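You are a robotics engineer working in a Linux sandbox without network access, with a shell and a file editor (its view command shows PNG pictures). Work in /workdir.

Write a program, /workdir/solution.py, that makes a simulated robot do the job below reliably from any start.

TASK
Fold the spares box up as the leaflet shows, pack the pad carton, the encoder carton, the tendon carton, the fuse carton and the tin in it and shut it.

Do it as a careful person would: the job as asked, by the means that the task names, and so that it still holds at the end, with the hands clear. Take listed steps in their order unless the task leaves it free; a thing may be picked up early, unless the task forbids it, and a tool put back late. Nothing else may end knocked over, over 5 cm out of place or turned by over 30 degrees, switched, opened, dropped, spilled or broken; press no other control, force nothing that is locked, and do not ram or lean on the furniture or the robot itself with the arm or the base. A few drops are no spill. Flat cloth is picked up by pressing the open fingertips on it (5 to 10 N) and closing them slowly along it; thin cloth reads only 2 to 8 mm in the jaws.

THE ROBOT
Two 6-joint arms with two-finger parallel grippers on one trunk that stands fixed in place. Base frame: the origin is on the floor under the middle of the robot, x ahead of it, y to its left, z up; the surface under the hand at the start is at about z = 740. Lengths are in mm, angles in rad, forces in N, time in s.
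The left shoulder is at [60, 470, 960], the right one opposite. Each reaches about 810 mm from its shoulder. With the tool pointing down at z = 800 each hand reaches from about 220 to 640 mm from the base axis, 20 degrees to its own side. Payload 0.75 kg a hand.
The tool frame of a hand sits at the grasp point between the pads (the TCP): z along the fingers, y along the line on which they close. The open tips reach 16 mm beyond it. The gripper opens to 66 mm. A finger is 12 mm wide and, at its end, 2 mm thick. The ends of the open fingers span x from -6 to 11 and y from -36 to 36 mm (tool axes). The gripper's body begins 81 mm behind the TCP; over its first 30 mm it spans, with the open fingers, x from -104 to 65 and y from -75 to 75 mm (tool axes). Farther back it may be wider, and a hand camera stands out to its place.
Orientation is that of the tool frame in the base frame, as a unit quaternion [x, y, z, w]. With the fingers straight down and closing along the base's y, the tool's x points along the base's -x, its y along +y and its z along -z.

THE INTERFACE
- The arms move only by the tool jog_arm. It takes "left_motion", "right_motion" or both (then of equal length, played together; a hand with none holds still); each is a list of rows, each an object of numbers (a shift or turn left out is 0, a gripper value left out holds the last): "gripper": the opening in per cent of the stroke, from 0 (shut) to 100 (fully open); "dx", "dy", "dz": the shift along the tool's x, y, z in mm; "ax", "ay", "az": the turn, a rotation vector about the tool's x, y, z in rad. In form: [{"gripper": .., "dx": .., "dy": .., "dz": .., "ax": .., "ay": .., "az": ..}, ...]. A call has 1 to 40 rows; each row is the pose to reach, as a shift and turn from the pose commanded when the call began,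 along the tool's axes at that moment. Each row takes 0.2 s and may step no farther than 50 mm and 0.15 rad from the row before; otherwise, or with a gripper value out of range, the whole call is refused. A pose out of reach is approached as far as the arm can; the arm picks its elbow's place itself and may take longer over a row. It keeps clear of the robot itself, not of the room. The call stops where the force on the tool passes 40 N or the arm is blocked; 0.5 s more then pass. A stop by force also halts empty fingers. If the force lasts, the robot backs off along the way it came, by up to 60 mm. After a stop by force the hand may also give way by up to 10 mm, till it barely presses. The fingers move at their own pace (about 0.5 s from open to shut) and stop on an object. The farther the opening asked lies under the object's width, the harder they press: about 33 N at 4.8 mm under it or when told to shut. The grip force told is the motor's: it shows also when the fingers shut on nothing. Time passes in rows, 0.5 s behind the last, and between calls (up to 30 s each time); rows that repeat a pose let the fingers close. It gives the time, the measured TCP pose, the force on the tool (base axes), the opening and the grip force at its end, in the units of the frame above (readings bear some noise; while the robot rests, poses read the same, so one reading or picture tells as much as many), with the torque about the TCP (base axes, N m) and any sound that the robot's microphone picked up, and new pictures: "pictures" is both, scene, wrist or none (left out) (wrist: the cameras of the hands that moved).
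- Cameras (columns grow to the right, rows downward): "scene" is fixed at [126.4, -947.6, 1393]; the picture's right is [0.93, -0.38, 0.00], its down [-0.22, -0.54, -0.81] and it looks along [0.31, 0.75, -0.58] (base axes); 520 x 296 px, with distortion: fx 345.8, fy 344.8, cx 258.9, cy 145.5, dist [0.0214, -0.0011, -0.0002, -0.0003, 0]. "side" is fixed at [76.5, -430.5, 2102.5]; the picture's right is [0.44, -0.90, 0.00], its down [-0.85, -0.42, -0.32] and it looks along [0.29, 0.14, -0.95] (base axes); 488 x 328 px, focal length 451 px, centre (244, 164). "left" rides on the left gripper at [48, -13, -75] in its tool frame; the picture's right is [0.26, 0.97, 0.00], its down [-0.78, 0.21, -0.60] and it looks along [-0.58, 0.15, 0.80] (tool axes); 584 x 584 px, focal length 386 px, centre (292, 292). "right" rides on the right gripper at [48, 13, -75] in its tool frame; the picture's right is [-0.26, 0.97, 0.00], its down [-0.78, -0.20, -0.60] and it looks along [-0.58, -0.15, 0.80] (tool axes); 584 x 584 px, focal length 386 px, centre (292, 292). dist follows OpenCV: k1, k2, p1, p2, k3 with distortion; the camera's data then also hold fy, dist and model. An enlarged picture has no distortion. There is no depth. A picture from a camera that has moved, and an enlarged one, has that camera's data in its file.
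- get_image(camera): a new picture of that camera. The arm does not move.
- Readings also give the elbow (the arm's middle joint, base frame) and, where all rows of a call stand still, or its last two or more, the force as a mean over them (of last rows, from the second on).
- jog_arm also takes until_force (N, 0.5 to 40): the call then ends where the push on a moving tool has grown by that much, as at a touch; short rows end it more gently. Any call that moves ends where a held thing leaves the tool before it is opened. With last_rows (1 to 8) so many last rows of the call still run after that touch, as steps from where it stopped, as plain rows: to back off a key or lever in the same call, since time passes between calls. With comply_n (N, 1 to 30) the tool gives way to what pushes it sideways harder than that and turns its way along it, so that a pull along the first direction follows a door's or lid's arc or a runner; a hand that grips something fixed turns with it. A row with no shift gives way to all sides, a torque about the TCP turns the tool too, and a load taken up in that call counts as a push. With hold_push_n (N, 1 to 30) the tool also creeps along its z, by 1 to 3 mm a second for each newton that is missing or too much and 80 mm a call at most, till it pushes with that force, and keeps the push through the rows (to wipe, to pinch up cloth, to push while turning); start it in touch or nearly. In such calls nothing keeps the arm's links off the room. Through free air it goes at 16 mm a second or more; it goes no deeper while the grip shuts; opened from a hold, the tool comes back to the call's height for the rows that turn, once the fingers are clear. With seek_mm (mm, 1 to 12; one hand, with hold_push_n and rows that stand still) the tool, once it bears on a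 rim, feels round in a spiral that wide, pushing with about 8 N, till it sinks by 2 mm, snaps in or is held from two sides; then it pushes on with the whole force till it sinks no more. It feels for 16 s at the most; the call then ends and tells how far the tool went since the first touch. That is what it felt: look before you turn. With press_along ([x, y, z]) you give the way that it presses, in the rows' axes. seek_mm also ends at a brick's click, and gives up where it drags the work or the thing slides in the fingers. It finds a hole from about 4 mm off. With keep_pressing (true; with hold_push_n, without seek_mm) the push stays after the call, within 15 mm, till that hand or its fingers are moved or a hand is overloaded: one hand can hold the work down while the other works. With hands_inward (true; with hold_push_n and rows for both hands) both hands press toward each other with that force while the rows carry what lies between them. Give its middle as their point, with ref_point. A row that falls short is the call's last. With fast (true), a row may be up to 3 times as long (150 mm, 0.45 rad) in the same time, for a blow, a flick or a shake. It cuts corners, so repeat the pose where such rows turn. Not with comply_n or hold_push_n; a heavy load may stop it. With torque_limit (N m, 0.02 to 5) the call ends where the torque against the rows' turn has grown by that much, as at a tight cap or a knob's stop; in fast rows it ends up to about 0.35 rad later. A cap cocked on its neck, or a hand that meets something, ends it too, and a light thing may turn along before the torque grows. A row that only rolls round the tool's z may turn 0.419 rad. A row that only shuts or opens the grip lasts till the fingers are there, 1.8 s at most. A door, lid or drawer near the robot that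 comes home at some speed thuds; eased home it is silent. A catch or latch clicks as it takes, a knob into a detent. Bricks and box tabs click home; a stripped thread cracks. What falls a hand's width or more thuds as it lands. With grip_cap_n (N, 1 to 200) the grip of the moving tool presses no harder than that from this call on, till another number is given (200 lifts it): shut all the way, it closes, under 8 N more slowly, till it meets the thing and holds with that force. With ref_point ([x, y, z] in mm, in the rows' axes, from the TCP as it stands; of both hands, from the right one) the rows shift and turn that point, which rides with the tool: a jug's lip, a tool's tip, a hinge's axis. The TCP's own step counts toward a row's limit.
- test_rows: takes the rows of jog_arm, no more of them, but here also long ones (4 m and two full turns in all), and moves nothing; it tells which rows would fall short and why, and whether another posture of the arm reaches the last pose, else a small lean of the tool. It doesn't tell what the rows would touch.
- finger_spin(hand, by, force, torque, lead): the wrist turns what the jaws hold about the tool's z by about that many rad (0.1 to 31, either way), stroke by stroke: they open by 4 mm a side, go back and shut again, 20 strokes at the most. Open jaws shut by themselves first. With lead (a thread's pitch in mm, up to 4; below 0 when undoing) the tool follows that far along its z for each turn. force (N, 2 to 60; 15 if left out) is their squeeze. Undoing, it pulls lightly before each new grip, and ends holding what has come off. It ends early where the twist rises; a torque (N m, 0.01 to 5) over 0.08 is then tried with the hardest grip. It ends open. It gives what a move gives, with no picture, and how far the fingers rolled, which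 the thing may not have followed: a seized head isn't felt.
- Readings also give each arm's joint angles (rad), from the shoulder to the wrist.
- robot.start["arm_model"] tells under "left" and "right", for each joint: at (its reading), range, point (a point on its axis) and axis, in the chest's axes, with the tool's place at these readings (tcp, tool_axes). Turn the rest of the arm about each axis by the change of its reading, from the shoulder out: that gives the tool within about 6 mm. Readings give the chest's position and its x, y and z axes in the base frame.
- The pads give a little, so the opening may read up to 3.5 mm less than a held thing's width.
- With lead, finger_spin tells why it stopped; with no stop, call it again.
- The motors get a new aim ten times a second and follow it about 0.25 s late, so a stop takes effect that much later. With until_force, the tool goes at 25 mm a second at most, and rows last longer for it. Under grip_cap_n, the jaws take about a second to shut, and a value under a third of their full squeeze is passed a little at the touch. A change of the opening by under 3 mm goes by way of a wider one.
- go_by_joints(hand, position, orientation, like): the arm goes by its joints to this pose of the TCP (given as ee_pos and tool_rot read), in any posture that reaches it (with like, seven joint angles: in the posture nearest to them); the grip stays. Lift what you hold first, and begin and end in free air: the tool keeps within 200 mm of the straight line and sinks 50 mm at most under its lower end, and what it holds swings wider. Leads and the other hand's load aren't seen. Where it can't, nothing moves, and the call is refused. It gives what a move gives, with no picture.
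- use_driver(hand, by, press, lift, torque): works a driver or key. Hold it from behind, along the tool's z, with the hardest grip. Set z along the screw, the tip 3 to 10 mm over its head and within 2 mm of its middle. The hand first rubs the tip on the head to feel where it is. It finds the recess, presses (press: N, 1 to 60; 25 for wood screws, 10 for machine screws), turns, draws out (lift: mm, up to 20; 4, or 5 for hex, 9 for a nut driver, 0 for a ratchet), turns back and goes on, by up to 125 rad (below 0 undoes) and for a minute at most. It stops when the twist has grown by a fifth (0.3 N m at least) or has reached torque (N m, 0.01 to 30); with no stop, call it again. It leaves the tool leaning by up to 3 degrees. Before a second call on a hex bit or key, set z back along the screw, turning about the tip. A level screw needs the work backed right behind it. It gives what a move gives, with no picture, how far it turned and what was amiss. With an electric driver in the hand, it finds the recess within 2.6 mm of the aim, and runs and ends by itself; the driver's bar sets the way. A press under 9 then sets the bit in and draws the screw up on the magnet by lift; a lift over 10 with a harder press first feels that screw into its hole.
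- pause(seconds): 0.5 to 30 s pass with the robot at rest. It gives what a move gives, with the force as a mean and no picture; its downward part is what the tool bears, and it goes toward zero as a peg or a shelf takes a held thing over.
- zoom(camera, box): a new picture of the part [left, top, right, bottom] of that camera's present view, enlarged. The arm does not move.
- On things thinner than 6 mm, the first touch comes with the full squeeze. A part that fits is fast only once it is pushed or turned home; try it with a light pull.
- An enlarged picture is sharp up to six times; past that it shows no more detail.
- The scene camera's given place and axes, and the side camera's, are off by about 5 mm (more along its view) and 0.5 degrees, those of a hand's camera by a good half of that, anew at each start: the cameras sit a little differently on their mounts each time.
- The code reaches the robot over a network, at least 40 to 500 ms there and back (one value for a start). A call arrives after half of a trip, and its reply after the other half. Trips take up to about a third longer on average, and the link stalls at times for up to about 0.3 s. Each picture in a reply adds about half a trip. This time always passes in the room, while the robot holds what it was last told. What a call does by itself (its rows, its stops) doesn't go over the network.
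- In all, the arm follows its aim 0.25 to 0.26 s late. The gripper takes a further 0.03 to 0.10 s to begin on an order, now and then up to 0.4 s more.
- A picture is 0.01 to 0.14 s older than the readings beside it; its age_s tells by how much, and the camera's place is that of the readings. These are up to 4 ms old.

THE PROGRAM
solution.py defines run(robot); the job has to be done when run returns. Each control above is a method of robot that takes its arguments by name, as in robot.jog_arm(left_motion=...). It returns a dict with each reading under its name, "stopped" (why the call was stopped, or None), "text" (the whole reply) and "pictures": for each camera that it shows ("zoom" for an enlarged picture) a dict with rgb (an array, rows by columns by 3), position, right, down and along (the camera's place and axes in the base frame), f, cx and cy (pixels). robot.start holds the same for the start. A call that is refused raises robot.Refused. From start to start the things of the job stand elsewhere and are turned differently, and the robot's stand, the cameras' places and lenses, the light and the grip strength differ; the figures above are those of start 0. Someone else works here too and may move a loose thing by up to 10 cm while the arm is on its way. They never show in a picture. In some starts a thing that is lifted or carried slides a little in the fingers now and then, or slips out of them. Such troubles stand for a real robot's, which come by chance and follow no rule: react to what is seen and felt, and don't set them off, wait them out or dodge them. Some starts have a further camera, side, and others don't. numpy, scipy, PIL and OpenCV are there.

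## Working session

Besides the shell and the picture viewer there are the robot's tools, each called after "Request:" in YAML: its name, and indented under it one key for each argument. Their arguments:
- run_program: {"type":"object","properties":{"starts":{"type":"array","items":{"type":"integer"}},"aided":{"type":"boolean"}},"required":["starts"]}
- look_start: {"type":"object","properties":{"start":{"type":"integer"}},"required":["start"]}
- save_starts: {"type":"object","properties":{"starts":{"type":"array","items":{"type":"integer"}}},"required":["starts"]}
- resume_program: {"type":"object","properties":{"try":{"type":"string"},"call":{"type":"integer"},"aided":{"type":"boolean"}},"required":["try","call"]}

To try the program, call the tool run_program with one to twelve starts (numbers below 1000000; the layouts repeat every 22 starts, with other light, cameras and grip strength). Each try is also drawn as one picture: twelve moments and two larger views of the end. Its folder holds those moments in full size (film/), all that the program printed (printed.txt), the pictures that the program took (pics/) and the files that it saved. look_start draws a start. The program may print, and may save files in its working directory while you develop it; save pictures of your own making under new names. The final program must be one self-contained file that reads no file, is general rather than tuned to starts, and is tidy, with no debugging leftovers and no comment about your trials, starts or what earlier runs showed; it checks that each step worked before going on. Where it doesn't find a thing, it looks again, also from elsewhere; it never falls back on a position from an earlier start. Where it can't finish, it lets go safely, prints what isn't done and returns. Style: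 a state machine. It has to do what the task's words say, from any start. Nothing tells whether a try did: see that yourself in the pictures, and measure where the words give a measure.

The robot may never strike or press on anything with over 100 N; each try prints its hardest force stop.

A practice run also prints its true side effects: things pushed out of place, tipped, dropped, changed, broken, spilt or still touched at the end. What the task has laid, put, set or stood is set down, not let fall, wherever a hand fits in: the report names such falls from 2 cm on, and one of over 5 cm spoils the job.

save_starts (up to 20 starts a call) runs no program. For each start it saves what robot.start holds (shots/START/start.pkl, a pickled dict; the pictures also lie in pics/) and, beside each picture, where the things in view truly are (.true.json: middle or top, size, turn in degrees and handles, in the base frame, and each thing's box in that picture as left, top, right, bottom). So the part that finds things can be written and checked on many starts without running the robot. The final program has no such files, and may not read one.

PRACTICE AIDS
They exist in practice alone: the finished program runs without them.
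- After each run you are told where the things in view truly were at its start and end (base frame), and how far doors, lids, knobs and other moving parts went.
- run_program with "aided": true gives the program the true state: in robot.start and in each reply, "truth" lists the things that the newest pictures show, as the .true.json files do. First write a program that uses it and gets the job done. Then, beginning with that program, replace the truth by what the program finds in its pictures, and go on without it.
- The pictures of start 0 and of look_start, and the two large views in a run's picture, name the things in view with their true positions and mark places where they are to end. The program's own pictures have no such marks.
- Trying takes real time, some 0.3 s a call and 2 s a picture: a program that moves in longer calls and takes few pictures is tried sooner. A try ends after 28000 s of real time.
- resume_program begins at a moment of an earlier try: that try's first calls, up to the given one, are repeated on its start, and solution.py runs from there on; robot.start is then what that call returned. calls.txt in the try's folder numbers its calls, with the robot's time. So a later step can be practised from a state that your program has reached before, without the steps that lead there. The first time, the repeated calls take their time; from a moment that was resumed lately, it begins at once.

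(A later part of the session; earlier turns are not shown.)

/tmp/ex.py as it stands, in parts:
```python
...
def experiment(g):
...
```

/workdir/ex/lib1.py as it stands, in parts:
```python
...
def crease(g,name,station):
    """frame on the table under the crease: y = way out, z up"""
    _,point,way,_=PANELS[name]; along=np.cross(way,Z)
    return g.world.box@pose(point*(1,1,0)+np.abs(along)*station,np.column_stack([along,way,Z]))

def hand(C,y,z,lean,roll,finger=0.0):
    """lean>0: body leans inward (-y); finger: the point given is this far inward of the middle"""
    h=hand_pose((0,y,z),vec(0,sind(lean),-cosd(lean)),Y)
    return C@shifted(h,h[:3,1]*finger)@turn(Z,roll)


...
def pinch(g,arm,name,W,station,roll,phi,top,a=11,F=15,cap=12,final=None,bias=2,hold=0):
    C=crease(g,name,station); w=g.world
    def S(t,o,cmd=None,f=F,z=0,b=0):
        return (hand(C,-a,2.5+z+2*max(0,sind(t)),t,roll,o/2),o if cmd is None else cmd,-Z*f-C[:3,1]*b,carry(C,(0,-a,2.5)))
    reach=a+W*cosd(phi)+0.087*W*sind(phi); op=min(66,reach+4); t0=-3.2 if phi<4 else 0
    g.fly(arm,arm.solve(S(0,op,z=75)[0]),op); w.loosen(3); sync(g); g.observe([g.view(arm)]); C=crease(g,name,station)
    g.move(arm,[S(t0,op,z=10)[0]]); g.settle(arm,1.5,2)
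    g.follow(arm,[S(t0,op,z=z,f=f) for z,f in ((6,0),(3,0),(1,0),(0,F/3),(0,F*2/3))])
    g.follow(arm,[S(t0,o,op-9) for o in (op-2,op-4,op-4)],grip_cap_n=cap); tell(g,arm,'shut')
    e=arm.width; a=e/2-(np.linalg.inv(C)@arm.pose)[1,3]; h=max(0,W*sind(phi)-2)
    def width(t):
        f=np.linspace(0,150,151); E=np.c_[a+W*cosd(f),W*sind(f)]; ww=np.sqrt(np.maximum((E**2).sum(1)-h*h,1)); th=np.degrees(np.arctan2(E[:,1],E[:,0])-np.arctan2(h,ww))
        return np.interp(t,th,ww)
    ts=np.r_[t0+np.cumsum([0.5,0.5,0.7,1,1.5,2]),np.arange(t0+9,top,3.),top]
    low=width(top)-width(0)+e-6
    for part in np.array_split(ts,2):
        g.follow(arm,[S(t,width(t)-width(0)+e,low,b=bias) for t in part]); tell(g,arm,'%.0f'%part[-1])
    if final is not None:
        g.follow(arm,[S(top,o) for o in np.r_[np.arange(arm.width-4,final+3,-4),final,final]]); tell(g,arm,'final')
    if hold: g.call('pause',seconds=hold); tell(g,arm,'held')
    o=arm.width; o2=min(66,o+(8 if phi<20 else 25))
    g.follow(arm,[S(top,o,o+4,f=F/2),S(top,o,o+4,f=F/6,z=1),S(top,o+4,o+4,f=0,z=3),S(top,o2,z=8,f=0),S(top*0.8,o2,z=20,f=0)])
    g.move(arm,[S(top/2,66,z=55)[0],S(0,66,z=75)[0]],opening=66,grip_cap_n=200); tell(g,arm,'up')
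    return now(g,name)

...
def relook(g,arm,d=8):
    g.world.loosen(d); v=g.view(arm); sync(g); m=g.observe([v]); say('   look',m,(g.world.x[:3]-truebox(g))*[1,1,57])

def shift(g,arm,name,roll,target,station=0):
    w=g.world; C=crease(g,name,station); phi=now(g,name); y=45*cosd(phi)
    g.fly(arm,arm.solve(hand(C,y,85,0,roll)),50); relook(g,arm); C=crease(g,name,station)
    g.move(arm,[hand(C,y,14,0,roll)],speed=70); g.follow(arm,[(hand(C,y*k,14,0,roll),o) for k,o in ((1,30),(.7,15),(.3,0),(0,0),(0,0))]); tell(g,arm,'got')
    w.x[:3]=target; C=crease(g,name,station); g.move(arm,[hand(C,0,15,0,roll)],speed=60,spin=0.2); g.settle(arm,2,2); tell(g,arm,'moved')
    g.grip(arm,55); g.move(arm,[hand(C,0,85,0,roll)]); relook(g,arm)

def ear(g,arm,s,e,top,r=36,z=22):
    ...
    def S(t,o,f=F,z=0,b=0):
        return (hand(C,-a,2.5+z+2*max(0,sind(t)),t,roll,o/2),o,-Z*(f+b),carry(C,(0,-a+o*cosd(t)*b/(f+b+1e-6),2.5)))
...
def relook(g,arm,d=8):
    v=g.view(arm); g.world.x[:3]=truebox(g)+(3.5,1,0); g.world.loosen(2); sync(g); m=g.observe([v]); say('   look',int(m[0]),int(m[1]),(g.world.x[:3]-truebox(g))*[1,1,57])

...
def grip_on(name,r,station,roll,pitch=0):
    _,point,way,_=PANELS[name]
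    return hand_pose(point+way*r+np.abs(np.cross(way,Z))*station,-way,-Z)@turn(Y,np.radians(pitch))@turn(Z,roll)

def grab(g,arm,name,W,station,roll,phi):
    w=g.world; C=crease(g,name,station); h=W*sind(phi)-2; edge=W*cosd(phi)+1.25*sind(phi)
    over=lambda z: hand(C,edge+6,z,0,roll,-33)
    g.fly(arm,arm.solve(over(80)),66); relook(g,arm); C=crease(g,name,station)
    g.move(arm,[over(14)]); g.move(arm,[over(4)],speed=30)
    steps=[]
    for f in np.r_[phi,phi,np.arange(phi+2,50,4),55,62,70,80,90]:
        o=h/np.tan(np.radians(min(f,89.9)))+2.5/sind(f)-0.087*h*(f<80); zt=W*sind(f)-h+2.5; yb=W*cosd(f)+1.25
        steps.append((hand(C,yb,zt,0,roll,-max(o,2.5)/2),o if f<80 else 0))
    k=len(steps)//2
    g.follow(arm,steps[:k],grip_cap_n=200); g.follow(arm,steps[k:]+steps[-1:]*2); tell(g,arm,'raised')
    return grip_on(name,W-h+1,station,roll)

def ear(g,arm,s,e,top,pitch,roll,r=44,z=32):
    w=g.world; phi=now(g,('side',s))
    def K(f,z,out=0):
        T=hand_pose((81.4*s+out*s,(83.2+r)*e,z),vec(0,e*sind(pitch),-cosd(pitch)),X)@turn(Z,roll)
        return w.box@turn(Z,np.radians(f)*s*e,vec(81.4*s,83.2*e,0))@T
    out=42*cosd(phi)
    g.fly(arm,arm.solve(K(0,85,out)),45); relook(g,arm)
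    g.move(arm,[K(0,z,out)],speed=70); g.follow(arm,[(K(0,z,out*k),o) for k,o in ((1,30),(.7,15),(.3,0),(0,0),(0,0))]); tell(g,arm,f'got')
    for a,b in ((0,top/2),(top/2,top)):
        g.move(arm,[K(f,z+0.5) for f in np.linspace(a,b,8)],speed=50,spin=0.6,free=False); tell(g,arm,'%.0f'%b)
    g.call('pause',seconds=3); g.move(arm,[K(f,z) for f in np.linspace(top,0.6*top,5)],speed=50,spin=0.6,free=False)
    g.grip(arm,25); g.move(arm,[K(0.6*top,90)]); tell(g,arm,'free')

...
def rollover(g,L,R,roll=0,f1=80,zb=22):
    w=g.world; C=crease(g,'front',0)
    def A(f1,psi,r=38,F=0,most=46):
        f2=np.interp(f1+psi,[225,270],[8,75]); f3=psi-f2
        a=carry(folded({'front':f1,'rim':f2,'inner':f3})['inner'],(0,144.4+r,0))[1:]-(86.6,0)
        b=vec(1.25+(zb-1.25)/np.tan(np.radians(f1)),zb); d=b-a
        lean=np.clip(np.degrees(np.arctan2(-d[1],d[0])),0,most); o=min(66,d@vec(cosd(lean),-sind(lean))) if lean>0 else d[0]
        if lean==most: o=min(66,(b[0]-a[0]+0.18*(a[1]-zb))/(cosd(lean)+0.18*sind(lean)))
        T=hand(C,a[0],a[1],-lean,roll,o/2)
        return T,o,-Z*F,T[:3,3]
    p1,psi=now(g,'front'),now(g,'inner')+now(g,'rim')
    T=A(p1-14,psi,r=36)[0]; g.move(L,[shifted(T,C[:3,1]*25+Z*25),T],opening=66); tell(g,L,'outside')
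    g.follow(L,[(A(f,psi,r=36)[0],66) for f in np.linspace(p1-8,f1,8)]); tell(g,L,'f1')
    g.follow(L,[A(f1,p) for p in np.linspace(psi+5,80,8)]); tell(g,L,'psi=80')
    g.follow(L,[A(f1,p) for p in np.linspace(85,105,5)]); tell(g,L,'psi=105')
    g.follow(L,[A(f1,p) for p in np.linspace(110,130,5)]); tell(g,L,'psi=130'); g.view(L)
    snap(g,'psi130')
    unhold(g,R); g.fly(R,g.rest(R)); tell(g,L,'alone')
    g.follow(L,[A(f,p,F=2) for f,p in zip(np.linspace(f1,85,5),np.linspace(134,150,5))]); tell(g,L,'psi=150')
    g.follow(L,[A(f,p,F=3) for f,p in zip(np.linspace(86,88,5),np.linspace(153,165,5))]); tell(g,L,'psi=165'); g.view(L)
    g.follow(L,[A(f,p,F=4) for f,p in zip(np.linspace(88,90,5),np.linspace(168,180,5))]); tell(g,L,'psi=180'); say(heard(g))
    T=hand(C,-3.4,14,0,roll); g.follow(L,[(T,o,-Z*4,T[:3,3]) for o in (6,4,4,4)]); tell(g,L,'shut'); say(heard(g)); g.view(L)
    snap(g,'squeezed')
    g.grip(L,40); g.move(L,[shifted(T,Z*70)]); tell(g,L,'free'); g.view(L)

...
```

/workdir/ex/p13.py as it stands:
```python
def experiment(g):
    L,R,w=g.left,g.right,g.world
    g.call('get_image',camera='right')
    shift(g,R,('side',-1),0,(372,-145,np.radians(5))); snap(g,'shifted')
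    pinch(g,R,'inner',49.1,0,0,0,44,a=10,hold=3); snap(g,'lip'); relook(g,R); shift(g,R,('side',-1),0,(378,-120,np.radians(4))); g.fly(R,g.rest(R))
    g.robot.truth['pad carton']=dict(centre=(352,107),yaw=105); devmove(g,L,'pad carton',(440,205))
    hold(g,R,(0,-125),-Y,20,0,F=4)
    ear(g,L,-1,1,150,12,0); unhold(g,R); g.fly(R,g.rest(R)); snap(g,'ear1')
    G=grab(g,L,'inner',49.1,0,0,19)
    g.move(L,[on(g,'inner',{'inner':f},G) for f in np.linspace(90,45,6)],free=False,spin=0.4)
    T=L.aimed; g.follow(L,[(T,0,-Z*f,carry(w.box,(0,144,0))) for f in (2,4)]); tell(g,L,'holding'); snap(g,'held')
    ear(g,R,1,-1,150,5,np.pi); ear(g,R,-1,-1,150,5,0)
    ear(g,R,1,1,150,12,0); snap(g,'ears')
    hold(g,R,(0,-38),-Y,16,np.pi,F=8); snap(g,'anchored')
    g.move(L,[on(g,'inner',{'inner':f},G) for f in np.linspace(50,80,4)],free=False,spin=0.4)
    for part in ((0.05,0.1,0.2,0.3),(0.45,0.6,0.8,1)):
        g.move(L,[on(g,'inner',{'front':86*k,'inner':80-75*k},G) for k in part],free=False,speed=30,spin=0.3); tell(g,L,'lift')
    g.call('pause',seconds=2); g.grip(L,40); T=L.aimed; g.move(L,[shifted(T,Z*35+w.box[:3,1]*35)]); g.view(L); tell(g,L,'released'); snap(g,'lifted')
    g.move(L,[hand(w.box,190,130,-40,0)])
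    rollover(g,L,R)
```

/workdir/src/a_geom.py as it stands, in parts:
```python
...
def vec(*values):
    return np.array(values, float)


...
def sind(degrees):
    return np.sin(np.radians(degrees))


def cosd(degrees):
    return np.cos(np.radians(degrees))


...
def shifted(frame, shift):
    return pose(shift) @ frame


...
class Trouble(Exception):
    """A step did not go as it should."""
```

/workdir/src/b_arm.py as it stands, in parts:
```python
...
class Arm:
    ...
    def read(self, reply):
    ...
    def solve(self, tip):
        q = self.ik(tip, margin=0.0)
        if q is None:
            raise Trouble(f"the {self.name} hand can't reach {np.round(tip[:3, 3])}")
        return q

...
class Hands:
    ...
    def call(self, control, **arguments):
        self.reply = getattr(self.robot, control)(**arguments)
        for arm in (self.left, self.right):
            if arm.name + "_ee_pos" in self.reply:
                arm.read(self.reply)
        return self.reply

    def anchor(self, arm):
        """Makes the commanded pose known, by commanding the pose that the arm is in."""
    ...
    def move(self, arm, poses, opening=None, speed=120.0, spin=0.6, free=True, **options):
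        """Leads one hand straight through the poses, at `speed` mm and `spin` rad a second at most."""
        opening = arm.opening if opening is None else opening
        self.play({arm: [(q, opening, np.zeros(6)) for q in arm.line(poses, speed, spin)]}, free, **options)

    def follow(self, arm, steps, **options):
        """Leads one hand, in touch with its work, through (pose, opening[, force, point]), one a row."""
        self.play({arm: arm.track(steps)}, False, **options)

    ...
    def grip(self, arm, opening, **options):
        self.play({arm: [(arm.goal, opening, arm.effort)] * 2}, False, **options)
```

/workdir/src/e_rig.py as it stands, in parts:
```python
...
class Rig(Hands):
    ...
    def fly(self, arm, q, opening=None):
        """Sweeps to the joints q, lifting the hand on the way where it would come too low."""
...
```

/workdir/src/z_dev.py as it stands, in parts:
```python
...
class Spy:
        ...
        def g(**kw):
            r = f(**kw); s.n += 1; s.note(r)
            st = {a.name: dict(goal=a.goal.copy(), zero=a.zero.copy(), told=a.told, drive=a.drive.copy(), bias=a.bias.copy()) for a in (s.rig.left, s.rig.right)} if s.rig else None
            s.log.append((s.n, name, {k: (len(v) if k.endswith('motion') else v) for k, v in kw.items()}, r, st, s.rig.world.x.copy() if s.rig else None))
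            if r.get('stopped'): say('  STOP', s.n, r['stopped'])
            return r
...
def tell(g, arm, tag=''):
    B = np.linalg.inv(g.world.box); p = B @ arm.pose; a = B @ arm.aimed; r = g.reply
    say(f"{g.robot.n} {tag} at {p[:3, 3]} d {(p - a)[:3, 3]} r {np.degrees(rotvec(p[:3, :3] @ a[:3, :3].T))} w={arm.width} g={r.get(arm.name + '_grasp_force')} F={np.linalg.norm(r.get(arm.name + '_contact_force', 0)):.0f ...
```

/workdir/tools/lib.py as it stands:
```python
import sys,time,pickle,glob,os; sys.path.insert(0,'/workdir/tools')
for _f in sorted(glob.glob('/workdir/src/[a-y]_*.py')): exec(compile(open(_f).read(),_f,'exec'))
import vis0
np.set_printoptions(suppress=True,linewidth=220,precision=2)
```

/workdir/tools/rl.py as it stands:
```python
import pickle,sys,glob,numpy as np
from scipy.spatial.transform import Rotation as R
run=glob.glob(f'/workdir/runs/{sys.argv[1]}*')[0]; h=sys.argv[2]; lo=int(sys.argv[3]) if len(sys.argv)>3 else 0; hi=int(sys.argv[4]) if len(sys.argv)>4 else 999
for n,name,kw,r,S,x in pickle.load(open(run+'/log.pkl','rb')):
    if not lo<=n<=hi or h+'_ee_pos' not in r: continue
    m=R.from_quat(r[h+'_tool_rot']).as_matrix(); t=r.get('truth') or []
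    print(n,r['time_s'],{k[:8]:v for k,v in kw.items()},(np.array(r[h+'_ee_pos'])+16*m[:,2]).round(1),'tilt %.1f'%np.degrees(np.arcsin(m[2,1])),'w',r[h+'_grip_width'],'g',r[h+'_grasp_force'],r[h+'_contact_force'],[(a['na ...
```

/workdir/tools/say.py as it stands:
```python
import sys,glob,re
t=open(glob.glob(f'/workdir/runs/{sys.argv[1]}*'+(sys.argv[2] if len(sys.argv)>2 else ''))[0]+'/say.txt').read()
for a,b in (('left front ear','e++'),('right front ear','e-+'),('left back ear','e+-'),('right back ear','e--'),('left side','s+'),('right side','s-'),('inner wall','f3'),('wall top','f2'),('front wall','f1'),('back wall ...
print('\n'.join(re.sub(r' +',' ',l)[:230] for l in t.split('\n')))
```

```bash
cd /workdir && python3 tools/say.py 039 | head -8; python3 tools/rl.py 039 right 180 | cut -c1-200; python3 tools/rl.py 031 right 168 178 | cut -c1-200; cat tools/ffit.py
```

```text
 look 82 106 [3.2 0.7 0.1]
174 got at [-80.7 -0.2 12.1] d [ 0.7 -0.2 -1.9] r [ 0. -0.2 0.1] w=2.0 g=31.5 F=11 | s-=89.4 e--=-9.8 e-+=-9.7 s+=83.1 e+-=-4.8 | box [376,-117,742] -176.0
175 moved at [-82.5 -0.5 14.5] d [-1.1 -0.5 -0.5] r [-0. 0.3 0.1] w=2.0 g=31.2 F=13 | s-=89.4 e--=-9.8 e-+=-9.7 s+=83.1 e+-=-4.8 | box [367,-143,744] -175.0 tilt 1
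 look 89 114 [5.8 0. 1.1]
== snap 178 shifted t=None
185 shut at [ -2.2 165.3 0.9] d [-2.2 1.4 0.1] r [0.5 0.4 0.6] w=55.5 g=5.3 F=33 | f2=1.0 e++=-4.4 e-+=-9.6 s+=83.1 s-=84.8 e+-=-4.8 | box [367,-144,742] -175.0
186 15 at [ -1.8 163.7 9.5] d [-1.8 -0.5 -0.5] r [-0.5 0.1 0.7] w=54.1 g=10.2 F=33 | f3=9.8 f2=9.7 e++=-4.4 e-+=-9.6 s+=83.1 s-=84.8 e+-=-4.8 | box [367,-144,741] -175.0
 STOP 187 stopped in row 10 (right hand): the force on the tool passed its limit at 40 N (the readings are from after the stop); the commanded pose is now the measured one
181 308.1 {'right_mo': 3} [357.8  20.1 749.2] tilt -5.2 w 63.5 g 0.1 [-9.4, -17.6, 3.4] [('left front ear', -4.4), ('right front ear', -9.7), ('left side', 83.1), ('right side', 84.8), ('left back ear
182 308.8 {'right_mo': 1} [359.3  19.8 748.9] tilt -5.4 w 63.5 g 0.1 [-11.4, -19.6, 2.5] [('left front ear', -4.4), ('right front ear', -9.7), ('left side', 83.1), ('right side', 84.8), ('left back ea
183 309.6 {'right_mo': 1} [356.6  16.8 742.3] tilt -5.8 w 63.5 g 0.0 [7.3, 12.6, -0.5] [('left front ear', -4.4), ('right front ear', -9.7), ('left side', 83.1), ('right side', 84.8), ('left back ear'
184 311.2 {'right_mo': 5} [356.4  17.1 738.4] tilt -6.1 w 61.3 g 0.1 [-11.6, -20.5, 25.6] [('left front ear', -4.4), ('right front ear', -9.7), ('left side', 83.1), ('right side', 84.8), ('left back e
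185 312.9 {'right_mo': 3, 'grip_cap': 12} [356.1  18.3 737.7] tilt -5.0 w 55.5 g 5.3 [8.1, 16.3, 27.0] [('wall top', 1.0), ('left front ear', -4.4), ('right front ear', -9.6), ('left side', 83.1), ('r
186 315.5 {'right_mo': 10} [353.9  17.  744.2] tilt 12.1 w 54.1 g 10.2 [8.0, 15.1, 27.7] [('inner wall', 9.8), ('wall top', 9.7), ('left front ear', -4.4), ('right front ear', -9.6), ('left side', 83.
187 318.2 {'right_mo': 10} [346.4  12.1 753.2] tilt 40.4 w 45.9 g 0.1 [-3.4, -5.0, 1.1] [('inner wall', 15.2), ('left front ear', -4.4), ('right front ear', -9.6), ('left side', 83.1), ('right side', 
169 300.7 {'right_mo': 3} [322.7  26.6 748.5] tilt -5.1 w 63.4 g 0.1 [-8.4, -17.0, 3.5] [('left front ear', -0.9), ('left side', 82.8), ('right side', 73.3), ('left back ear', -1.1)] [[357.0, -134.0, 
170 301.5 {'right_mo': 1} [320.7  21.5 743.5] tilt -5.8 w 63.4 g 0.1 [10.1, 21.8, -7.7] [('left front ear', -0.9), ('left side', 82.8), ('right side', 73.3), ('left back ear', -1.1)] [[357.0, -134.0, 
171 302.2 {'right_mo': 1} [322.5  23.8 747.4] tilt -5.7 w 63.4 g 0.0 [1.6, 3.4, -7.9] [('left front ear', -0.9), ('left side', 82.8), ('right side', 73.3), ('left back ear', -1.1)] [[357.0, -134.0, 74
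172 303.8 {'right_mo': 5} [321.7  25.7 737.5] tilt -4.9 w 63.0 g 0.1 [9.3, 15.7, 15.1] [('wall top', 0.6), ('left front ear', -0.9), ('left side', 82.8), ('right side', 73.2), ('left back ear', -1.1)]
173 305.0 {'right_mo': 3, 'grip_cap': 12} [322.2  23.4 738. ] tilt -5.0 w 56.8 g 8.2 [2.3, 3.8, 19.2] [('wall top', 1.0), ('left front ear', -0.9), ('left side', 82.8), ('right side', 73.2), ('left ba
174 307.6 {'right_mo': 10} [318.6  19.5 744.4] tilt 12.1 w 55.9 g 9.5 [8.5, 17.5, 20.8] [('inner wall', 9.9), ('wall top', 9.9), ('left front ear', -0.9), ('left side', 82.8), ('right side', 73.2), ('
175 310.1 {'right_mo': 10} [313.   13.9 754.5] tilt 41.9 w 49.5 g 3.6 [1.8, 8.1, 22.0] [('inner wall', 39.5), ('wall top', 10.1), ('left front ear', -0.9), ('left side', 82.8), ('right side', 73.2), (
176 313.7 {'seconds': 3} [313.   13.6 754.4] tilt 42.0 w 49.5 g 3.7 [1.9, 6.9, 22.3] [('inner wall', 42.1), ('wall top', 7.8), ('left front ear', -0.9), ('left side', 82.8), ('right side', 73.2), ('le
177 315.5 {'right_mo': 6} [314.1  19.6 776. ] tilt 33.5 w 57.6 g 0.0 [0.3, 1.0, -7.6] [('inner wall', 18.5), ('wall top', 0.5), ('left front ear', -0.9), ('left side', 82.7), ('right side', 73.2), ('l
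178 318.1 {'right_mo': 10, 'grip_cap': 200} [320.6  28.1 815.9] tilt -2.1 w 65.8 g 0.1 [-7.7, -16.8, 0.7] [('inner wall', 18.5), ('wall top', 0.5), ('left front ear', -0.9), ('left side', 82.7), ('rig
exec(open('/workdir/tools/lib.py').read())
from scipy.optimize import least_squares
D=[]
for run in sorted(glob.glob('runs/01[4-9]*')+glob.glob('runs/020*')):
    s=int(run.split('start')[1]); st=pickle.load(open(f'shots/{s}/start.pkl','rb'))
    try: log=pickle.load(open(f'{run}/log.pkl','rb'))
    except: continue
    for h in ('left','right'):
        A=Arm(st,h)
        for n,name,kw,r,S,x in log:
            if name!='jog_arm' or h+'_motion' not in kw or r['stopped'] or 'out of reach' in r['text'] or S[h]['told'] is None: continue
            A.read(r); qc=A.ik(S[h]['told']@TIP,margin=-1)
            if qc is None: continue
            tip,ax,pt=A.chain(A.motors)
            J=np.vstack([np.cross(ax,(A.tcp[:3,3]-pt)/1000).T,ax.T])
            D.append((J,qc-A.motors,A.sag(A.motors),np.r_[r[h+'_contact_force'],r[h+'_ft_torque']]))
print(len(D)); J,E,G,Wr=[np.array(a) for a in zip(*D)]
def model(p,kind):
    kp=p[:6]; tau=-(E+G*p[6])*kp
    if kind==0:  # ridge with a weight on torque
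        S=np.diag([1,1,1,p[7],p[7],p[7]]); Wt=np.diag(np.r_[1,1,1,p[9],p[9],p[9]]); M=Wt@np.transpose(J,(0,2,1))@S
        return (S@np.linalg.solve(np.transpose(M,(0,2,1))@M+np.eye(6)*p[8]**2,np.transpose(M,(0,2,1))@Wt@tau[...,None]))[...,0]
for kind in (0,):
    f=lambda p:((model(p,kind)-Wr)*[1,1,1,10,10,10]).ravel()
    r=least_squares(f,[43,265,227,10,37,10,1,0.1,0.02,1],loss='soft_l1',f_scale=2); print(r.x.round(3),np.percentile(np.abs(r.fun.reshape(-1,6)),[50,90],axis=0), Wr.std(0))
def reg(Xs,y):
    r=least_squares(lambda p:(Xs@p-y).ravel(),np.zeros(Xs.shape[-1]),loss='soft_l1',f_scale=np.std(y)/10); return r.x,np.percentile(np.abs(r.fun),[50,90]),y.std()
tau=np.einsum('nij,ni->nj',J,Wr); tf=np.einsum('nij,ni->nj',J[:,:3],Wr[:,:3])
for k in range(6): print(k,*reg(np.c_[E,G[:,1:3]],tau[:,k]))
for lam in (0,0.02,0.05,0.1):
  P=np.linalg.solve(J[:,:3]@J[:,:3].transpose(0,2,1)+lam**2*np.eye(3),J[:,:3])
  print(lam,*reg(np.concatenate([P*E[:,None],(P*G[:,None])[...,1:3]],axis=2),Wr[:,:3]))
P=np.linalg.inv(J[:,:3,:3].transpose(0,2,1)); print(*reg(np.concatenate([P*E[:,None,:3],(P*G[:,None,:3])[...,1:3]],axis=2),Wr[:,:3]))
P=np.linalg.inv(J.transpose(0,2,1)); print(*reg(np.concatenate([P*E[:,None],(P*G[:,None])[...,1:3]],axis=2)[:,:3],Wr[:,:3]))
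```

```bash
cd /workdir && python3 - <<'E'
s=open('ex/p13.py').read()
a=s.index("    shift(g,R,('side',-1),0,(372"); b=s.index("relook(g,R); shift(g,R,('side',-1),0,(378")
s=s[:a]+"    g.anchor(R); g.move(R,[shifted(R.aimed,Z*30-Y*10)],opening=66,grip_cap_n=200); g.move(R,[hand(w.box,120,90,0,0)]); "+s[b:]
s=s.replace("49.1,0,0,19)","49.1,0,0,15)")
open('ex/p13.py','w').write(s)
s=open('ex/lib1.py').read()
s=s.replace("S(t,width(t)-width(0)+e,low,b=bias) for t in part","S(t,width(t)-width(0)+e,low,f=F*np.interp(t,[5,30],[1,0.4]),b=bias) for t in part")
s=s.replace("g.follow(arm,[S(top,o,o+4,f=F/2),S(top,o,o+4,f=F/6,z=1)","g.follow(arm,[S(top,o,o+4,f=F/3),S(top,o,o+4,f=F/6,z=1)")
open('ex/lib1.py','w').write(s)
E
./b ex/p13.py 039 187
```

```text
1070 lines
```

Request:
resume_program:
  try: "039_start14"
  call: 187
  aided: true

```text
start 14: the program ran to its end; ended at 434 s after 57 calls; force stops 1, the hardest at 40 N; side effects: none; picture: runs/040_start14/film.png
truly, at the start (base frame, mm): spares box middle [352.0, -164.0, 741.0], turned -176.0 degrees; pad carton middle [352.0, 107.0, 749.0], turned 105.0 degrees; spares box inside top [352.0, -166.0, 743.0], turned -176.0 degrees; encoder carton middle [333.0, 206.0, 750.0], turned 29.0 degrees; tendon carton middle [562.0, 183.0, 749.0], turned -138.0 degrees; fuse carton middle [433.0, 133.0, 749.0], turned 119.0 degrees; tin middle [636.0, 120.0, 749.0], turned 178.0 degrees; spares box right side middle [245.0, -172.0, 741.0], turned to -0.0 degrees (shut 90.0, open 0.0); spares box front wall middle [343.0, -52.0, 741.0], turned to -0.0 degrees (shut 90.0, open 0.0); spares box right front ear middle [237.0, -60.0, 741.0], turned to -0.0 degrees (shut 90.0, open 0.0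); spares box wall top middle [341.0, -23.0, 741.0], turned to -0.0 degrees (shut 90.0, open 0.0); spares box back wall middle [361.0, -276.0, 741.0], turned to -0.0 degrees (shut 90.0, open 0.0); spares box left side middle [459.0, -155.0, 741.0], turned to -0.0 degrees (shut 90.0, open 0.0); spares box inner wall middle [339.0, 5.0, 741.0], turned to -0.0 degrees (shut 90.0, open 0.0); spares box right back ear middle [254.0, -284.0, 741.0], turned to 0.0 degrees (shut 90.0, open 0.0); spares box left front ear middle [450.0, -43.0, 741.0], turned to -0.0 degrees (shut 90.0, open 0.0)
truly, at the end (base frame, mm): spares box middle [450.0, -76.0, 741.0], turned 140.0 degrees; pad carton middle [436.0, 203.0, 749.0], turned 105.0 degrees; spares box inside top [449.0, -77.0, 743.0], turned 140.0 degrees; encoder carton middle [333.0, 206.0, 750.0], turned 29.0 degrees; tendon carton middle [562.0, 183.0, 749.0], turned -138.0 degrees; fuse carton middle [453.0, 147.0, 749.0], turned 164.0 degrees; tin middle [636.0, 120.0, 749.0], turned 178.0 degrees; spares box lid middle [308.0, -243.0, 741.0], turned to 0.0 degrees (shut 90.0, open 0.0); spares box right side middle [386.0, -21.0, 767.0], turned to 84.9 degrees (shut 90.0, open 0.0); spares box right front ear middle [464.0, 25.0, 770.0], turned to 84.7 degrees (shut 90.0, open 0.0); spares box lid flap middle [242.0, -321.0, 742.0], turned to 0.1 degrees (shut 90.0, open 0.0); spares box right lid wing middle [232.0, -183.0, 742.0], turned to 0.3 degrees (shut 90.0, open 0.0); spares box left lid wing middle [380.0, -308.0, 742.0], turned to 0.6 degrees (shut 90.0, open 0.0); spares box back wall middle [378.0, -161.0, 741.0], turned to -0.0 degrees (shut 90.0, open 0.0); spares box left back ear middle [432.0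, -195.0, 769.0], turned to 46.5 degrees (shut 90.0, open 0.0); spares box right back ear middle [311.0, -103.0, 766.0], turned to -9.8 degrees (shut 90.0, open 0.0)
truly, parts that move: spares box right side turns from 90 (shut) to 0 (open) degrees: -0 at the start, -0 to 89.6 on the way, 84.9 at the end; spares box front wall turns from 90 (shut) to 0 (open) degrees: -0 at the start, -0.3 to 1.6 on the way, 0.9 at the end; spares box right front ear turns from 90 (shut) to 0 (open) degrees: -0 at the start, -9.7 to 149.1 on the way, 84.7 at the end; spares box wall top turns from 90 (shut) to 0 (open) degrees: -0 at the start, -0.2 to 9.7 on the way, 0.7 at the end; spares box back wall turns from 90 (shut) to 0 (open) degrees: -0 at the start, -0.1 to 0.7 on the way, -0 at the end; spares box left side turns from 90 (shut) to 0 (open) degrees: -0 at the start, -0 to 90 on the way, 83.9 at the end; spares box inner wall turns from 90 (shut) to 0 (open) degrees: -0 at the start, -0 to 16.9 on the way, 16.3 at the end; spares box right back ear turns from 90 (shut) to 0 (open) degrees: 0 at the start, -9.8 to 0 on the way, -9.8 at the end
```

```bash
cd /workdir; python3 tools/say.py 040 | grep -v ' got\| 75 at'
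```

```text
 look 68 66 [3.2 1.6 0.6]
 look 92 111 [3.8 1. 0.5]
198 moved at [-81.9 -1. 14.1] d [-0.5 -1. -0.9] r [-0.2 0.1 0.2] w=2.0 g=31.3 F=4 | s-=88.6 e--=-9.8 e-+=-9.6 s+=83.0 f3=15.2 e+-=-4.8 | box [374,-116,744] -176.0 tilt 2
 look 80 110 [3.8 0.3 0.3]
205 item at [ -8.2 230.5 4. ] d [-2.4 5.8 -1. ] r [ 0.3 0. -0.2] w=38.9 g=31.6 F=5 | f3=15.2 e-+=-9.6 e++=-4.4 s-=84.8 s+=83.0 | box [374,-116,742] -176.0
211 hold at [ -5.2 -126.7 5.5] d [-5.2 -1.7 1.3] r [-0.1 0.5 -0.1] w=0.2 g=22.6 F=28 | e--=-9.8 e+-=-4.8 w+=0.7 s-=84.8 s+=83.0 | box [375,-116,741] -176.0
 look 139 180 [4.6 0.2 0.1]
217 150 at [-58.3 45.4 31.6] d [ 1.1 0.3 -0.9] r [-0.3 -0. 0.4] w=1.7 g=30.7 F=22 | e-+=148.7 s-=88.7 e--=-9.8 lid=0.6 e+-=-4.7 | box [374,-111,742] -176.0
221 free at [-38. 84.3 90.8] d [-0.6 1.1 0.8] r [-0.2 0.2 -0.4] w=24.9 g=0.0 F=7 | e-+=85.1 e--=-9.8 lid=0.6 e+-=-4.7 s-=85.1 | box [374,-111,741] -176.0
== snap 224 ear1 t=387.2
 look 64 64 [3.7 1.5 0.1]
230 raised at [ -0.5 144.9 41.9] d [-0.5 0.6 1. ] r [-0.1 0. -0.5] w=0.2 g=24.4 F=17 | f3=16.9 f2=0.8 e-+=84.7 e++=-4.3 s+=83.0 s-=85.0 | box [372,-113,741] -176.0
232 holding at [ -2.9 179.9 20.1] d [-2.9 7.6 -9. ] r [1.3 0.6 0. ] w=0.2 g=24.6 F=4 | f3=16.9 f2=0.8 e++=-4.3 e-+=84.7 s+=83.0 s-=85.0 | box [372,-113,741] -176.0
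== snap 232 held t=405.4
 look 87 146 [4.1 3.2 0.1]
238 150 at [ 59.4 -44.5 31.7] d [-0. 0.6 -0.8] r [ 0.1 -0.2 0.3] w=1.8 g=30.7 F=12 | e+-=104.8 s+=89.9 s-=84.9 e-+=84.7 e--=-9.8 w+=0.6 f1=1.6 | box [452,-72,743] 139.0 tilt 1
242 free at [ 37.8 -84.5 90.8] d [ 0.4 -1.3 0.8] r [ 0. -0.2 0. ] w=25.1 g=0.0 F=7 | e+-=46.5 s-=84.9 e-+=84.7 s+=83.9 w+=0.6 e--=-9.8 f1=0.9 | box [450,-76,741] 140.0
 look 59 63 [ 5.3 0. -0.7]
olution.py", line 1060, in experiment
 ear(g,R,1,-1,150,5,np.pi); ear(g,R,-1,-1,150,5,0)
 File "solution.py", line 1012, in ear
 g.move(arm,[K(0,z,out)],speed=70); g.follow(arm,[(K(0,z,out*k),o) for k,o in ((1,30),(.7,15),(.3,0),(0,0),(0,0))]); tell(g,arm,f'got')
 File "solution.py", line 307, in move
 self.play({arm: [(q, opening, np.zeros(6)) for q in arm.line(poses, speed, spin)]}, free, **options)
 File "solution.py", line 216, in line
 following = self.solve(blend(here, there, i / count))
 File "solution.py", line 187, in solve
 raise Trouble(f"the {self.name} hand can't reach {np.round(tip[:3, 3])}")
<run_path>.Trouble: the right hand can't reach [ 306. -142. 783.]

== snap 244 end t=None
```

```bash
cd /workdir && python3 - <<'E'
s=open('ex/lib1.py').read()
a=s.index("def grab("); b=s.index("def ear(g,arm,s,e,top,pitch")
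s=s[:a]+'''def grab(g,arm,name,W,station,roll,phi,lean=25):
    w=g.world; C=crease(g,name,station); h=min(24,(W*sind(phi)+0.25)/cosd(lean))
    def width(f): al=90-lean-f; return h*np.tan(np.radians(al))+2.5*cosd(al)
    def B(f,o,out=0,z=0):
        y,zz=vec(W*cosd(f),1.25+W*sind(f))-h*vec(sind(lean),cosd(lean))+1.25*vec(cosd(lean),-sind(lean))
        return hand(C,y+out,zz+z,-lean,roll,-o/2)
    o0=min(66,width(phi)+20); out=h*sind(lean)+6
    g.fly(arm,arm.solve(B(phi,o0,out,75)),o0); relook(g,arm); C=crease(g,name,station)
    g.move(arm,[B(phi,o0,out,14)]); g.move(arm,[B(phi,o0,out,3),B(phi,o0,2,2)],speed=30); tell(g,arm,'under')
    os=np.linspace(o0,width(phi),4)[1:]
    g.follow(arm,[(B(phi,o,0,-0.5),o) for o in os]+[(B(phi,os[-1],0,-0.5),0)]*2,grip_cap_n=10); tell(g,arm,'pinched')
    g.follow(arm,[(B(f,width(f)),0) for f in np.r_[np.linspace(phi,90-lean,10)[1:],90-lean]]); g.grip(arm,0,grip_cap_n=200); tell(g,arm,'raised')
    if not 1<arm.width<5: raise Trouble('missed')
    return grip_on(name,W-h,station,roll)

'''+s[b:]
open('ex/lib1.py','w').write(s)
s=open('ex/p13.py').read()
a=s.index("    g.anchor(R)"); b=s.index("    G=grab")
s=s[:a]+s[b:]
s=s.replace("np.linspace(90,45,6)","np.linspace(60,45,3)")
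open('ex/p13.py','w').write(s)
E
./b ex/p13.py 040 224
```

```text
1068 lines
```

Request:
resume_program:
  try: "040_start14"
  call: 224
  aided: true

```text
start 14: the program ran to its end; ended at 529 s after 69 calls; force stops 1, the hardest at 40 N; side effects: none; picture: runs/041_start14/film.png
truly, at the start (base frame, mm): spares box middle [352.0, -164.0, 741.0], turned -176.0 degrees; pad carton middle [352.0, 107.0, 749.0], turned 105.0 degrees; spares box inside top [352.0, -166.0, 743.0], turned -176.0 degrees; encoder carton middle [333.0, 206.0, 750.0], turned 29.0 degrees; tendon carton middle [562.0, 183.0, 749.0], turned -138.0 degrees; fuse carton middle [433.0, 133.0, 749.0], turned 119.0 degrees; tin middle [636.0, 120.0, 749.0], turned 178.0 degrees; spares box right side middle [245.0, -172.0, 741.0], turned to -0.0 degrees (shut 90.0, open 0.0); spares box front wall middle [343.0, -52.0, 741.0], turned to -0.0 degrees (shut 90.0, open 0.0); spares box right front ear middle [237.0, -60.0, 741.0], turned to -0.0 degrees (shut 90.0, open 0.0); spares box wall top middle [341.0, -23.0, 741.0], turned to -0.0 degrees (shut 90.0, open 0.0); spares box back wall middle [361.0, -276.0, 741.0], turned to -0.0 degrees (shut 90.0, open 0.0); spares box left side middle [459.0, -155.0, 741.0], turned to -0.0 degrees (shut 90.0, open 0.0); spares box inner wall middle [339.0, 5.0, 741.0], turned to -0.0 degrees (shut 90.0, open 0.0); spares box right back ear middle [254.0, -284.0, 741.0], turned to 0.0 degrees (shut 90.0, open 0.0); spares box left front ear middle [450.0, -43.0, 741.0], turned to -0.0 degrees (shut 90.0, open 0.0)
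truly, at the end (base frame, mm): spares box middle [360.0, -66.0, 741.0], turned -176.0 degrees; pad carton middle [437.0, 203.0, 749.0], turned 105.0 degrees; spares box inside top [361.0, -67.0, 743.0], turned -176.0 degrees; encoder carton middle [333.0, 206.0, 750.0], turned 29.0 degrees; tendon carton middle [562.0, 183.0, 749.0], turned -138.0 degrees; fuse carton middle [433.0, 133.0, 749.0], turned 119.0 degrees; tin middle [636.0, 120.0, 749.0], turned 178.0 degrees; spares box inner wall middle [353.0, 42.0, 806.0], turned to 71.0 degrees (shut 90.0, open 0.0); spares box left front ear middle [409.0, 25.0, 770.0], turned to 82.3 degrees (shut 90.0, open 0.0); spares box wall top middle [352.0, 55.0, 784.0], turned to 6.2 degrees (shut 90.0, open 0.0); spares box front wall middle [353.0, 37.0, 761.0], turned to 50.3 degrees (shut 90.0, open 0.0); spares box right front ear middle [300.0, 16.0, 769.0], turned to 84.8 degrees (shut 90.0, open 0.0); spares box left side middle [444.0, -60.0, 767.0], turned to 84.0 degrees (shut 90.0, open 0.0); spares box right side middle [277.0, -72.0, 767.0], turned to 85.2 degrees (shut 90.0, open 0.0); spares box left back ear middle [422.0, -147.0, 770.0], turned to 84.6 degrees (shut 90.0, open 0.0); spares box right back ear middle [312.0, -155.0, 769.0], turned to 85.0 degrees (shut 90.0, open 0.0)
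truly, parts that move: spares box right side turns from 90 (shut) to 0 (open) degrees: -0 at the start, -0 to 90.5 on the way, 85.2 at the end; spares box front wall turns from 90 (shut) to 0 (open) degrees: -0 at the start, -4.9 to 89.7 on the way, 50.3 at the end; spares box right front ear turns from 90 (shut) to 0 (open) degrees: -0 at the start, -9.6 to 148.9 on the way, 84.8 at the end; spares box wall top turns from 90 (shut) to 0 (open) degrees: -0 at the start, -1.1 to 14.5 on the way, 6.2 at the end; spares box back wall turns from 90 (shut) to 0 (open) degrees: -0 at the start, -1.3 to 0.8 on the way, 0.1 at the end; spares box left side turns from 90 (shut) to 0 (open) degrees: -0 at the start, -0 to 90 on the way, 84 at the end; spares box inner wall turns from 90 (shut) to 0 (open) degrees: -0 at the start, -0 to 120.4 on the way, 71 at the end; spares box right back ear turns from 90 (shut) to 0 (open) degrees: 0 at the start, -9.8 to 150.3 on the way, 85 at the end
```

```bash
cd /workdir; python3 tools/say.py 041 | grep -v ' got\| 75 at'
```

```text
 look 56 54 [3.6 1.8 0.3]
229 under at [ -2.2 171. 10.4] d [-2.2 -0.4 -0.2] r [ 0.1 0.1 -0.3] w=39.0 g=0.0 F=12 | f3=15.2 e++=-4.3 e-+=85.0 s+=83.0 s-=85.0 | box [373,-111,742] -176.0
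230 pinched at [ -1.5 180. 4.5] d [-1.5 1.5 0.6] r [-0.2 0.2 0.1] w=15.6 g=8.2 F=7 | f3=13.8 e++=-4.3 e-+=84.9 s+=83.0 s-=85.0 | box [373,-110,742] -176.0
232 raised at [ -0.1 157.9 35.4] d [-0.1 -1.2 2.6] r [-0.5 -0.1 0. ] w=2.3 g=30.9 F=8 | f3=47.9 f2=12.8 e++=-4.3 e-+=84.6 s+=83.0 s-=85.0 | box [376,-115,742] -176.0
234 holding at [ -0.8 171.5 25.7] d [-0.8 2.5 -0.2] r [ 0.1 0. -0.2] w=2.1 g=30.8 F=9 | f3=38.1 f2=3.2 e++=-4.3 e-+=84.6 s+=83.0 s-=85.0 | box [374,-112,741] -176.0
== snap 234 held t=406.2
 look 95 143 [3.9 3.3 0.1]
240 150 at [ 59.3 -45.1 30.1] d [-0.1 -0. -2.4] r [0. 0. 0.6] w=2.1 g=31.0 F=12 | e+-=149.4 f3=36.8 s+=88.8 f2=2.4 f1=-0.9 bk=-0.6 e++=-4.3 e-+=84.6 s-=84.9 | box [375,-112,743] -176.0
244 free at [ 39.8 -82. 91.2] d [2.4 1.2 1.2] r [-0.1 -0.1 0.1] w=25.0 g=0.0 F=7 | f3=35.2 f2=1.7 e+-=85.6 e++=-4.3 e-+=84.6 s+=83.9 e--=-9.8 | box [373,-112,742] -176.0
 look 101 97 [2.2 1.1 0.1]
250 150 at [-61.2 -42.6 28.9] d [-1.8 2.5 -3.6] r [ 0.1 0.3 -0.2] w=2.1 g=31.2 F=14 | e--=150.1 f3=34.5 s-=89.9 f2=2.1 f1=-1.1 e++=-4.3 e-+=84.6 e+-=85.6 | box [370,-113,742] -176.0
254 free at [-35.6 -83.9 90.8] d [ 1.8 -0.7 0.8] r [ 0.3 0.2 -0. ] w=24.8 g=0.0 F=9 | f3=34.1 f2=1.5 e--=85.9 f1=-0.7 e++=-4.3 e+-=85.5 e-+=84.6 s-=85.3 | box [368,-114,742] -177.0
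 look 86 141 [3.4 1.3 0.6]
260 150 at [55. 48.6 26.8] d [-4.4 3.5 -5.7] r [-0.1 -0.4 -3.5] w=2.6 g=30.7 F=31 | e++=142.3 f3=32.9 f2=1.3 s+=85.9 e-+=84.6 e+-=85.5 s-=85.3 | box [365,-116,742] -177.0
264 free at [37.4 83.4 87.5] d [ 0. 0.2 -2.5] r [-0. 0.2 0.3] w=24.8 g=0.1 F=9 | f3=33.0 f2=0.8 e++=81.7 e-+=84.6 s+=84.2 s-=85.3 e+-=85.5 e--=85.9 | box [365,-116,742] -177.0
== snap 264 ears t=477.6
267 hold at [ -1.2 -41.6 5.2] d [-1.2 -3.6 1.3] r [-0.1 0.2 -0.1] w=0.0 g=24.2 F=25 | f3=32.7 f2=0.8 e+-=85.5 e--=85.9 s+=84.2 s-=85.3 e++=81.7 | box [366,-115,741] -177.0
== snap 267 anchored t=484.1
269 lift at [ -1.6 143.4 60.2] d [-1.6 0.7 -0.8] r [ 0.1 0.1 -0.5] w=1.9 g=30.7 F=15 | f3=53.9 f2=8.4 e+-=85.5 e--=85.9 f1=20.2 e++=81.6 s+=84.2 e-+=84.6 | box [366,-115,741] -177.0
270 lift at [-0.4 94.3 96.4] d [-0.4 4.3 2.7] r [ 0.2 0.4 -0.4] w=1.9 g=31.2 F=26 | f3=16.9 f2=-1.1 e+-=85.5 e--=85.9 f1=77.3 s+=81.9 s-=84.4 e++=87.1 | box [366,-115,741] -177.0
274 released at [ 0.4 128.8 127. ] d [ 0.4 3.7 -1.7] r [0.2 0.3 0. ] w=40.0 g=None F=0 | e+-=85.5 e--=85.9 f3=33.2 s+=81.9 s-=84.4 f2=1.4 f1=39.8 e++=81.7 | box [366,-115,741] -177.0
== snap 274 lifted t=None
276 outside at [ 0.1 148. 65.2] d [ 0.1 -0.7 -1.3] r [ 0.1 0.1 -0.4] w=65.9 g=0.1 F=10 | f3=33.2 f2=1.4 e+-=85.5 e--=85.9 f1=39.8 s+=81.9 s-=84.4 e++=81.7 | box [366,-115,741] -177.0
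277 f1 at [ 2.7 92.9 83.4] d [2.7 1.8 1.6] r [-0.1 0.2 -0.1] w=65.9 g=0.0 F=13 | f3=40.4 f2=3.6 e+-=85.5 e--=85.9 f1=55.8 e++=82.0 e-+=85.0 s+=81.7 | box [366,-115,741] -177.0
278 psi=80 at [ 2.9 69.9 76.6] d [ 2.9 -7.4 21.7] r [-2.2 -0.3 0.3] w=47.6 g=0.0 F=20 | f3=89.3 f2=14.1 f1=76.6 e--=85.9 e+-=85.5 e++=87.3 e-+=87.4 s+=80.4 | box [366,-115,741] -177.0
279 psi=105 at [ 2.6 57.3 77. ] d [ 2.6 -17.3 37.9] r [-3.8 -1. 0.3] w=49.3 g=0.0 F=24 | f2=14.0 f3=89.8 f1=89.0 e+-=85.5 e--=85.9 e++=103.9 e-+=89.5 s+=83.5 | box [366,-115,741] -177.0
280 psi=130 at [ 3. 60.6 64.6] d [ 3. -16.2 33.4] r [-3.7 -1.1 0.3] w=33.0 g=0.0 F=23 | f2=13.3 f3=112.4 f1=88.9 e+-=85.5 e++=89.4 e--=85.9 e-+=89.4 s+=84.1 | box [366,-115,741] -177.0
== snap 281 psi130 t=None
284 alone at [ 2.9 60.3 64.6] d [ 2.9 -16.5 33.4] r [-3.6 -1.2 0.1] w=33.0 g=0.0 F=23 | f2=13.3 f3=113.4 f1=89.2 e++=89.5 e-+=89.5 s+=84.1 s-=83.8 e+-=85.5 e--=85.9 | box [366,-115,741] -177.0
285 psi=150 at [ 3. 67. 57.2] d [ 3. -10.9 32.1] r [-3.5 -1.4 0. ] w=22.6 g=0.0 F=27 | f2=13.0 f3=119.0 f1=89.7 e++=89.5 e-+=89.5 s+=84.3 s-=84.2 e+-=85.5 e--=85.8 | box [366,-114,747] -177.0 tilt 4
286 psi=165 at [ 3.1 69. 53. ] d [ 3.1 -10.8 32.1] r [-3.3 -1.5 -0.4] w=17.1 g=0.0 F=32 | f2=14.4 f3=120.4 f1=89.7 e++=89.5 e-+=89.5 s+=84.7 s-=84.6 e+-=85.5 e--=85.8 | box [366,-114,747] -177.0 tilt 4
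288 psi=180 at [-3.6 91.5 4.4] d [ -3.6 8.2 -11.6] r [ 1.5 0.8 -0.3] w=8.6 g=0.0 F=22 | f1=51.1 e++=82.6 s+=84.2 e-+=85.0 f3=71.2 f2=6.2 s-=85.3 e+-=84.7 e--=85.0 | box [357,-50,741] -176.0
['stops so far: 2, the hardest at 40 N']
289 shut at [-3.7 91.7 2.1] d [ -3.7 8.5 -11.9] r [ 1.6 0.9 -0.3] w=4.6 g=0.0 F=22 | f1=51.0 e++=82.6 s+=84.1 e-+=85.0 f3=71.1 f2=6.2 s-=85.3 e+-=84.7 e--=85.0 | box [357,-51,741] -176.0
['stops so far: 2, the hardest at 40 N']
== snap 290 squeezed t=None
292 free at [-2.1 84.3 83.2] d [-2.1 1.1 -0.8] r [ 0.1 0. -0.1] w=39.8 g=0.1 F=6 | f3=71.0 e++=82.3 f2=6.2 f1=50.3 e-+=84.8 s+=84.0 s-=85.2 e+-=84.6 e--=85.0 | box [360,-66,741] -176.0
== snap 293 end t=None
```

```bash
cd /workdir && python3 - <<'E'
s=open('ex/lib1.py').read()
s=s.replace("o=min(66,(b[0]-a[0]+0.18*(a[1]-zb))/(cosd(lean)+0.18*sind(lean)))","o=min(66,(a[1]-zb)/sind(most))")
s=s.replace("g.follow(L,[(A(f,psi,r=36)[0],66) for f in","g.follow(L,[A(f,psi,r=36) for f in")
open('ex/lib1.py','w').write(s)
open('ex/p14.py','w').write('''def experiment(g):
    L,R,w=g.left,g.right,g.world
    g.move(L,[hand(w.box,190,130,-40,0)]); g.call('get_image',camera='scene')
    rollover(g,L,R)
''')
E
./b ex/p14.py 041 274
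```

```text
1057 lines
```

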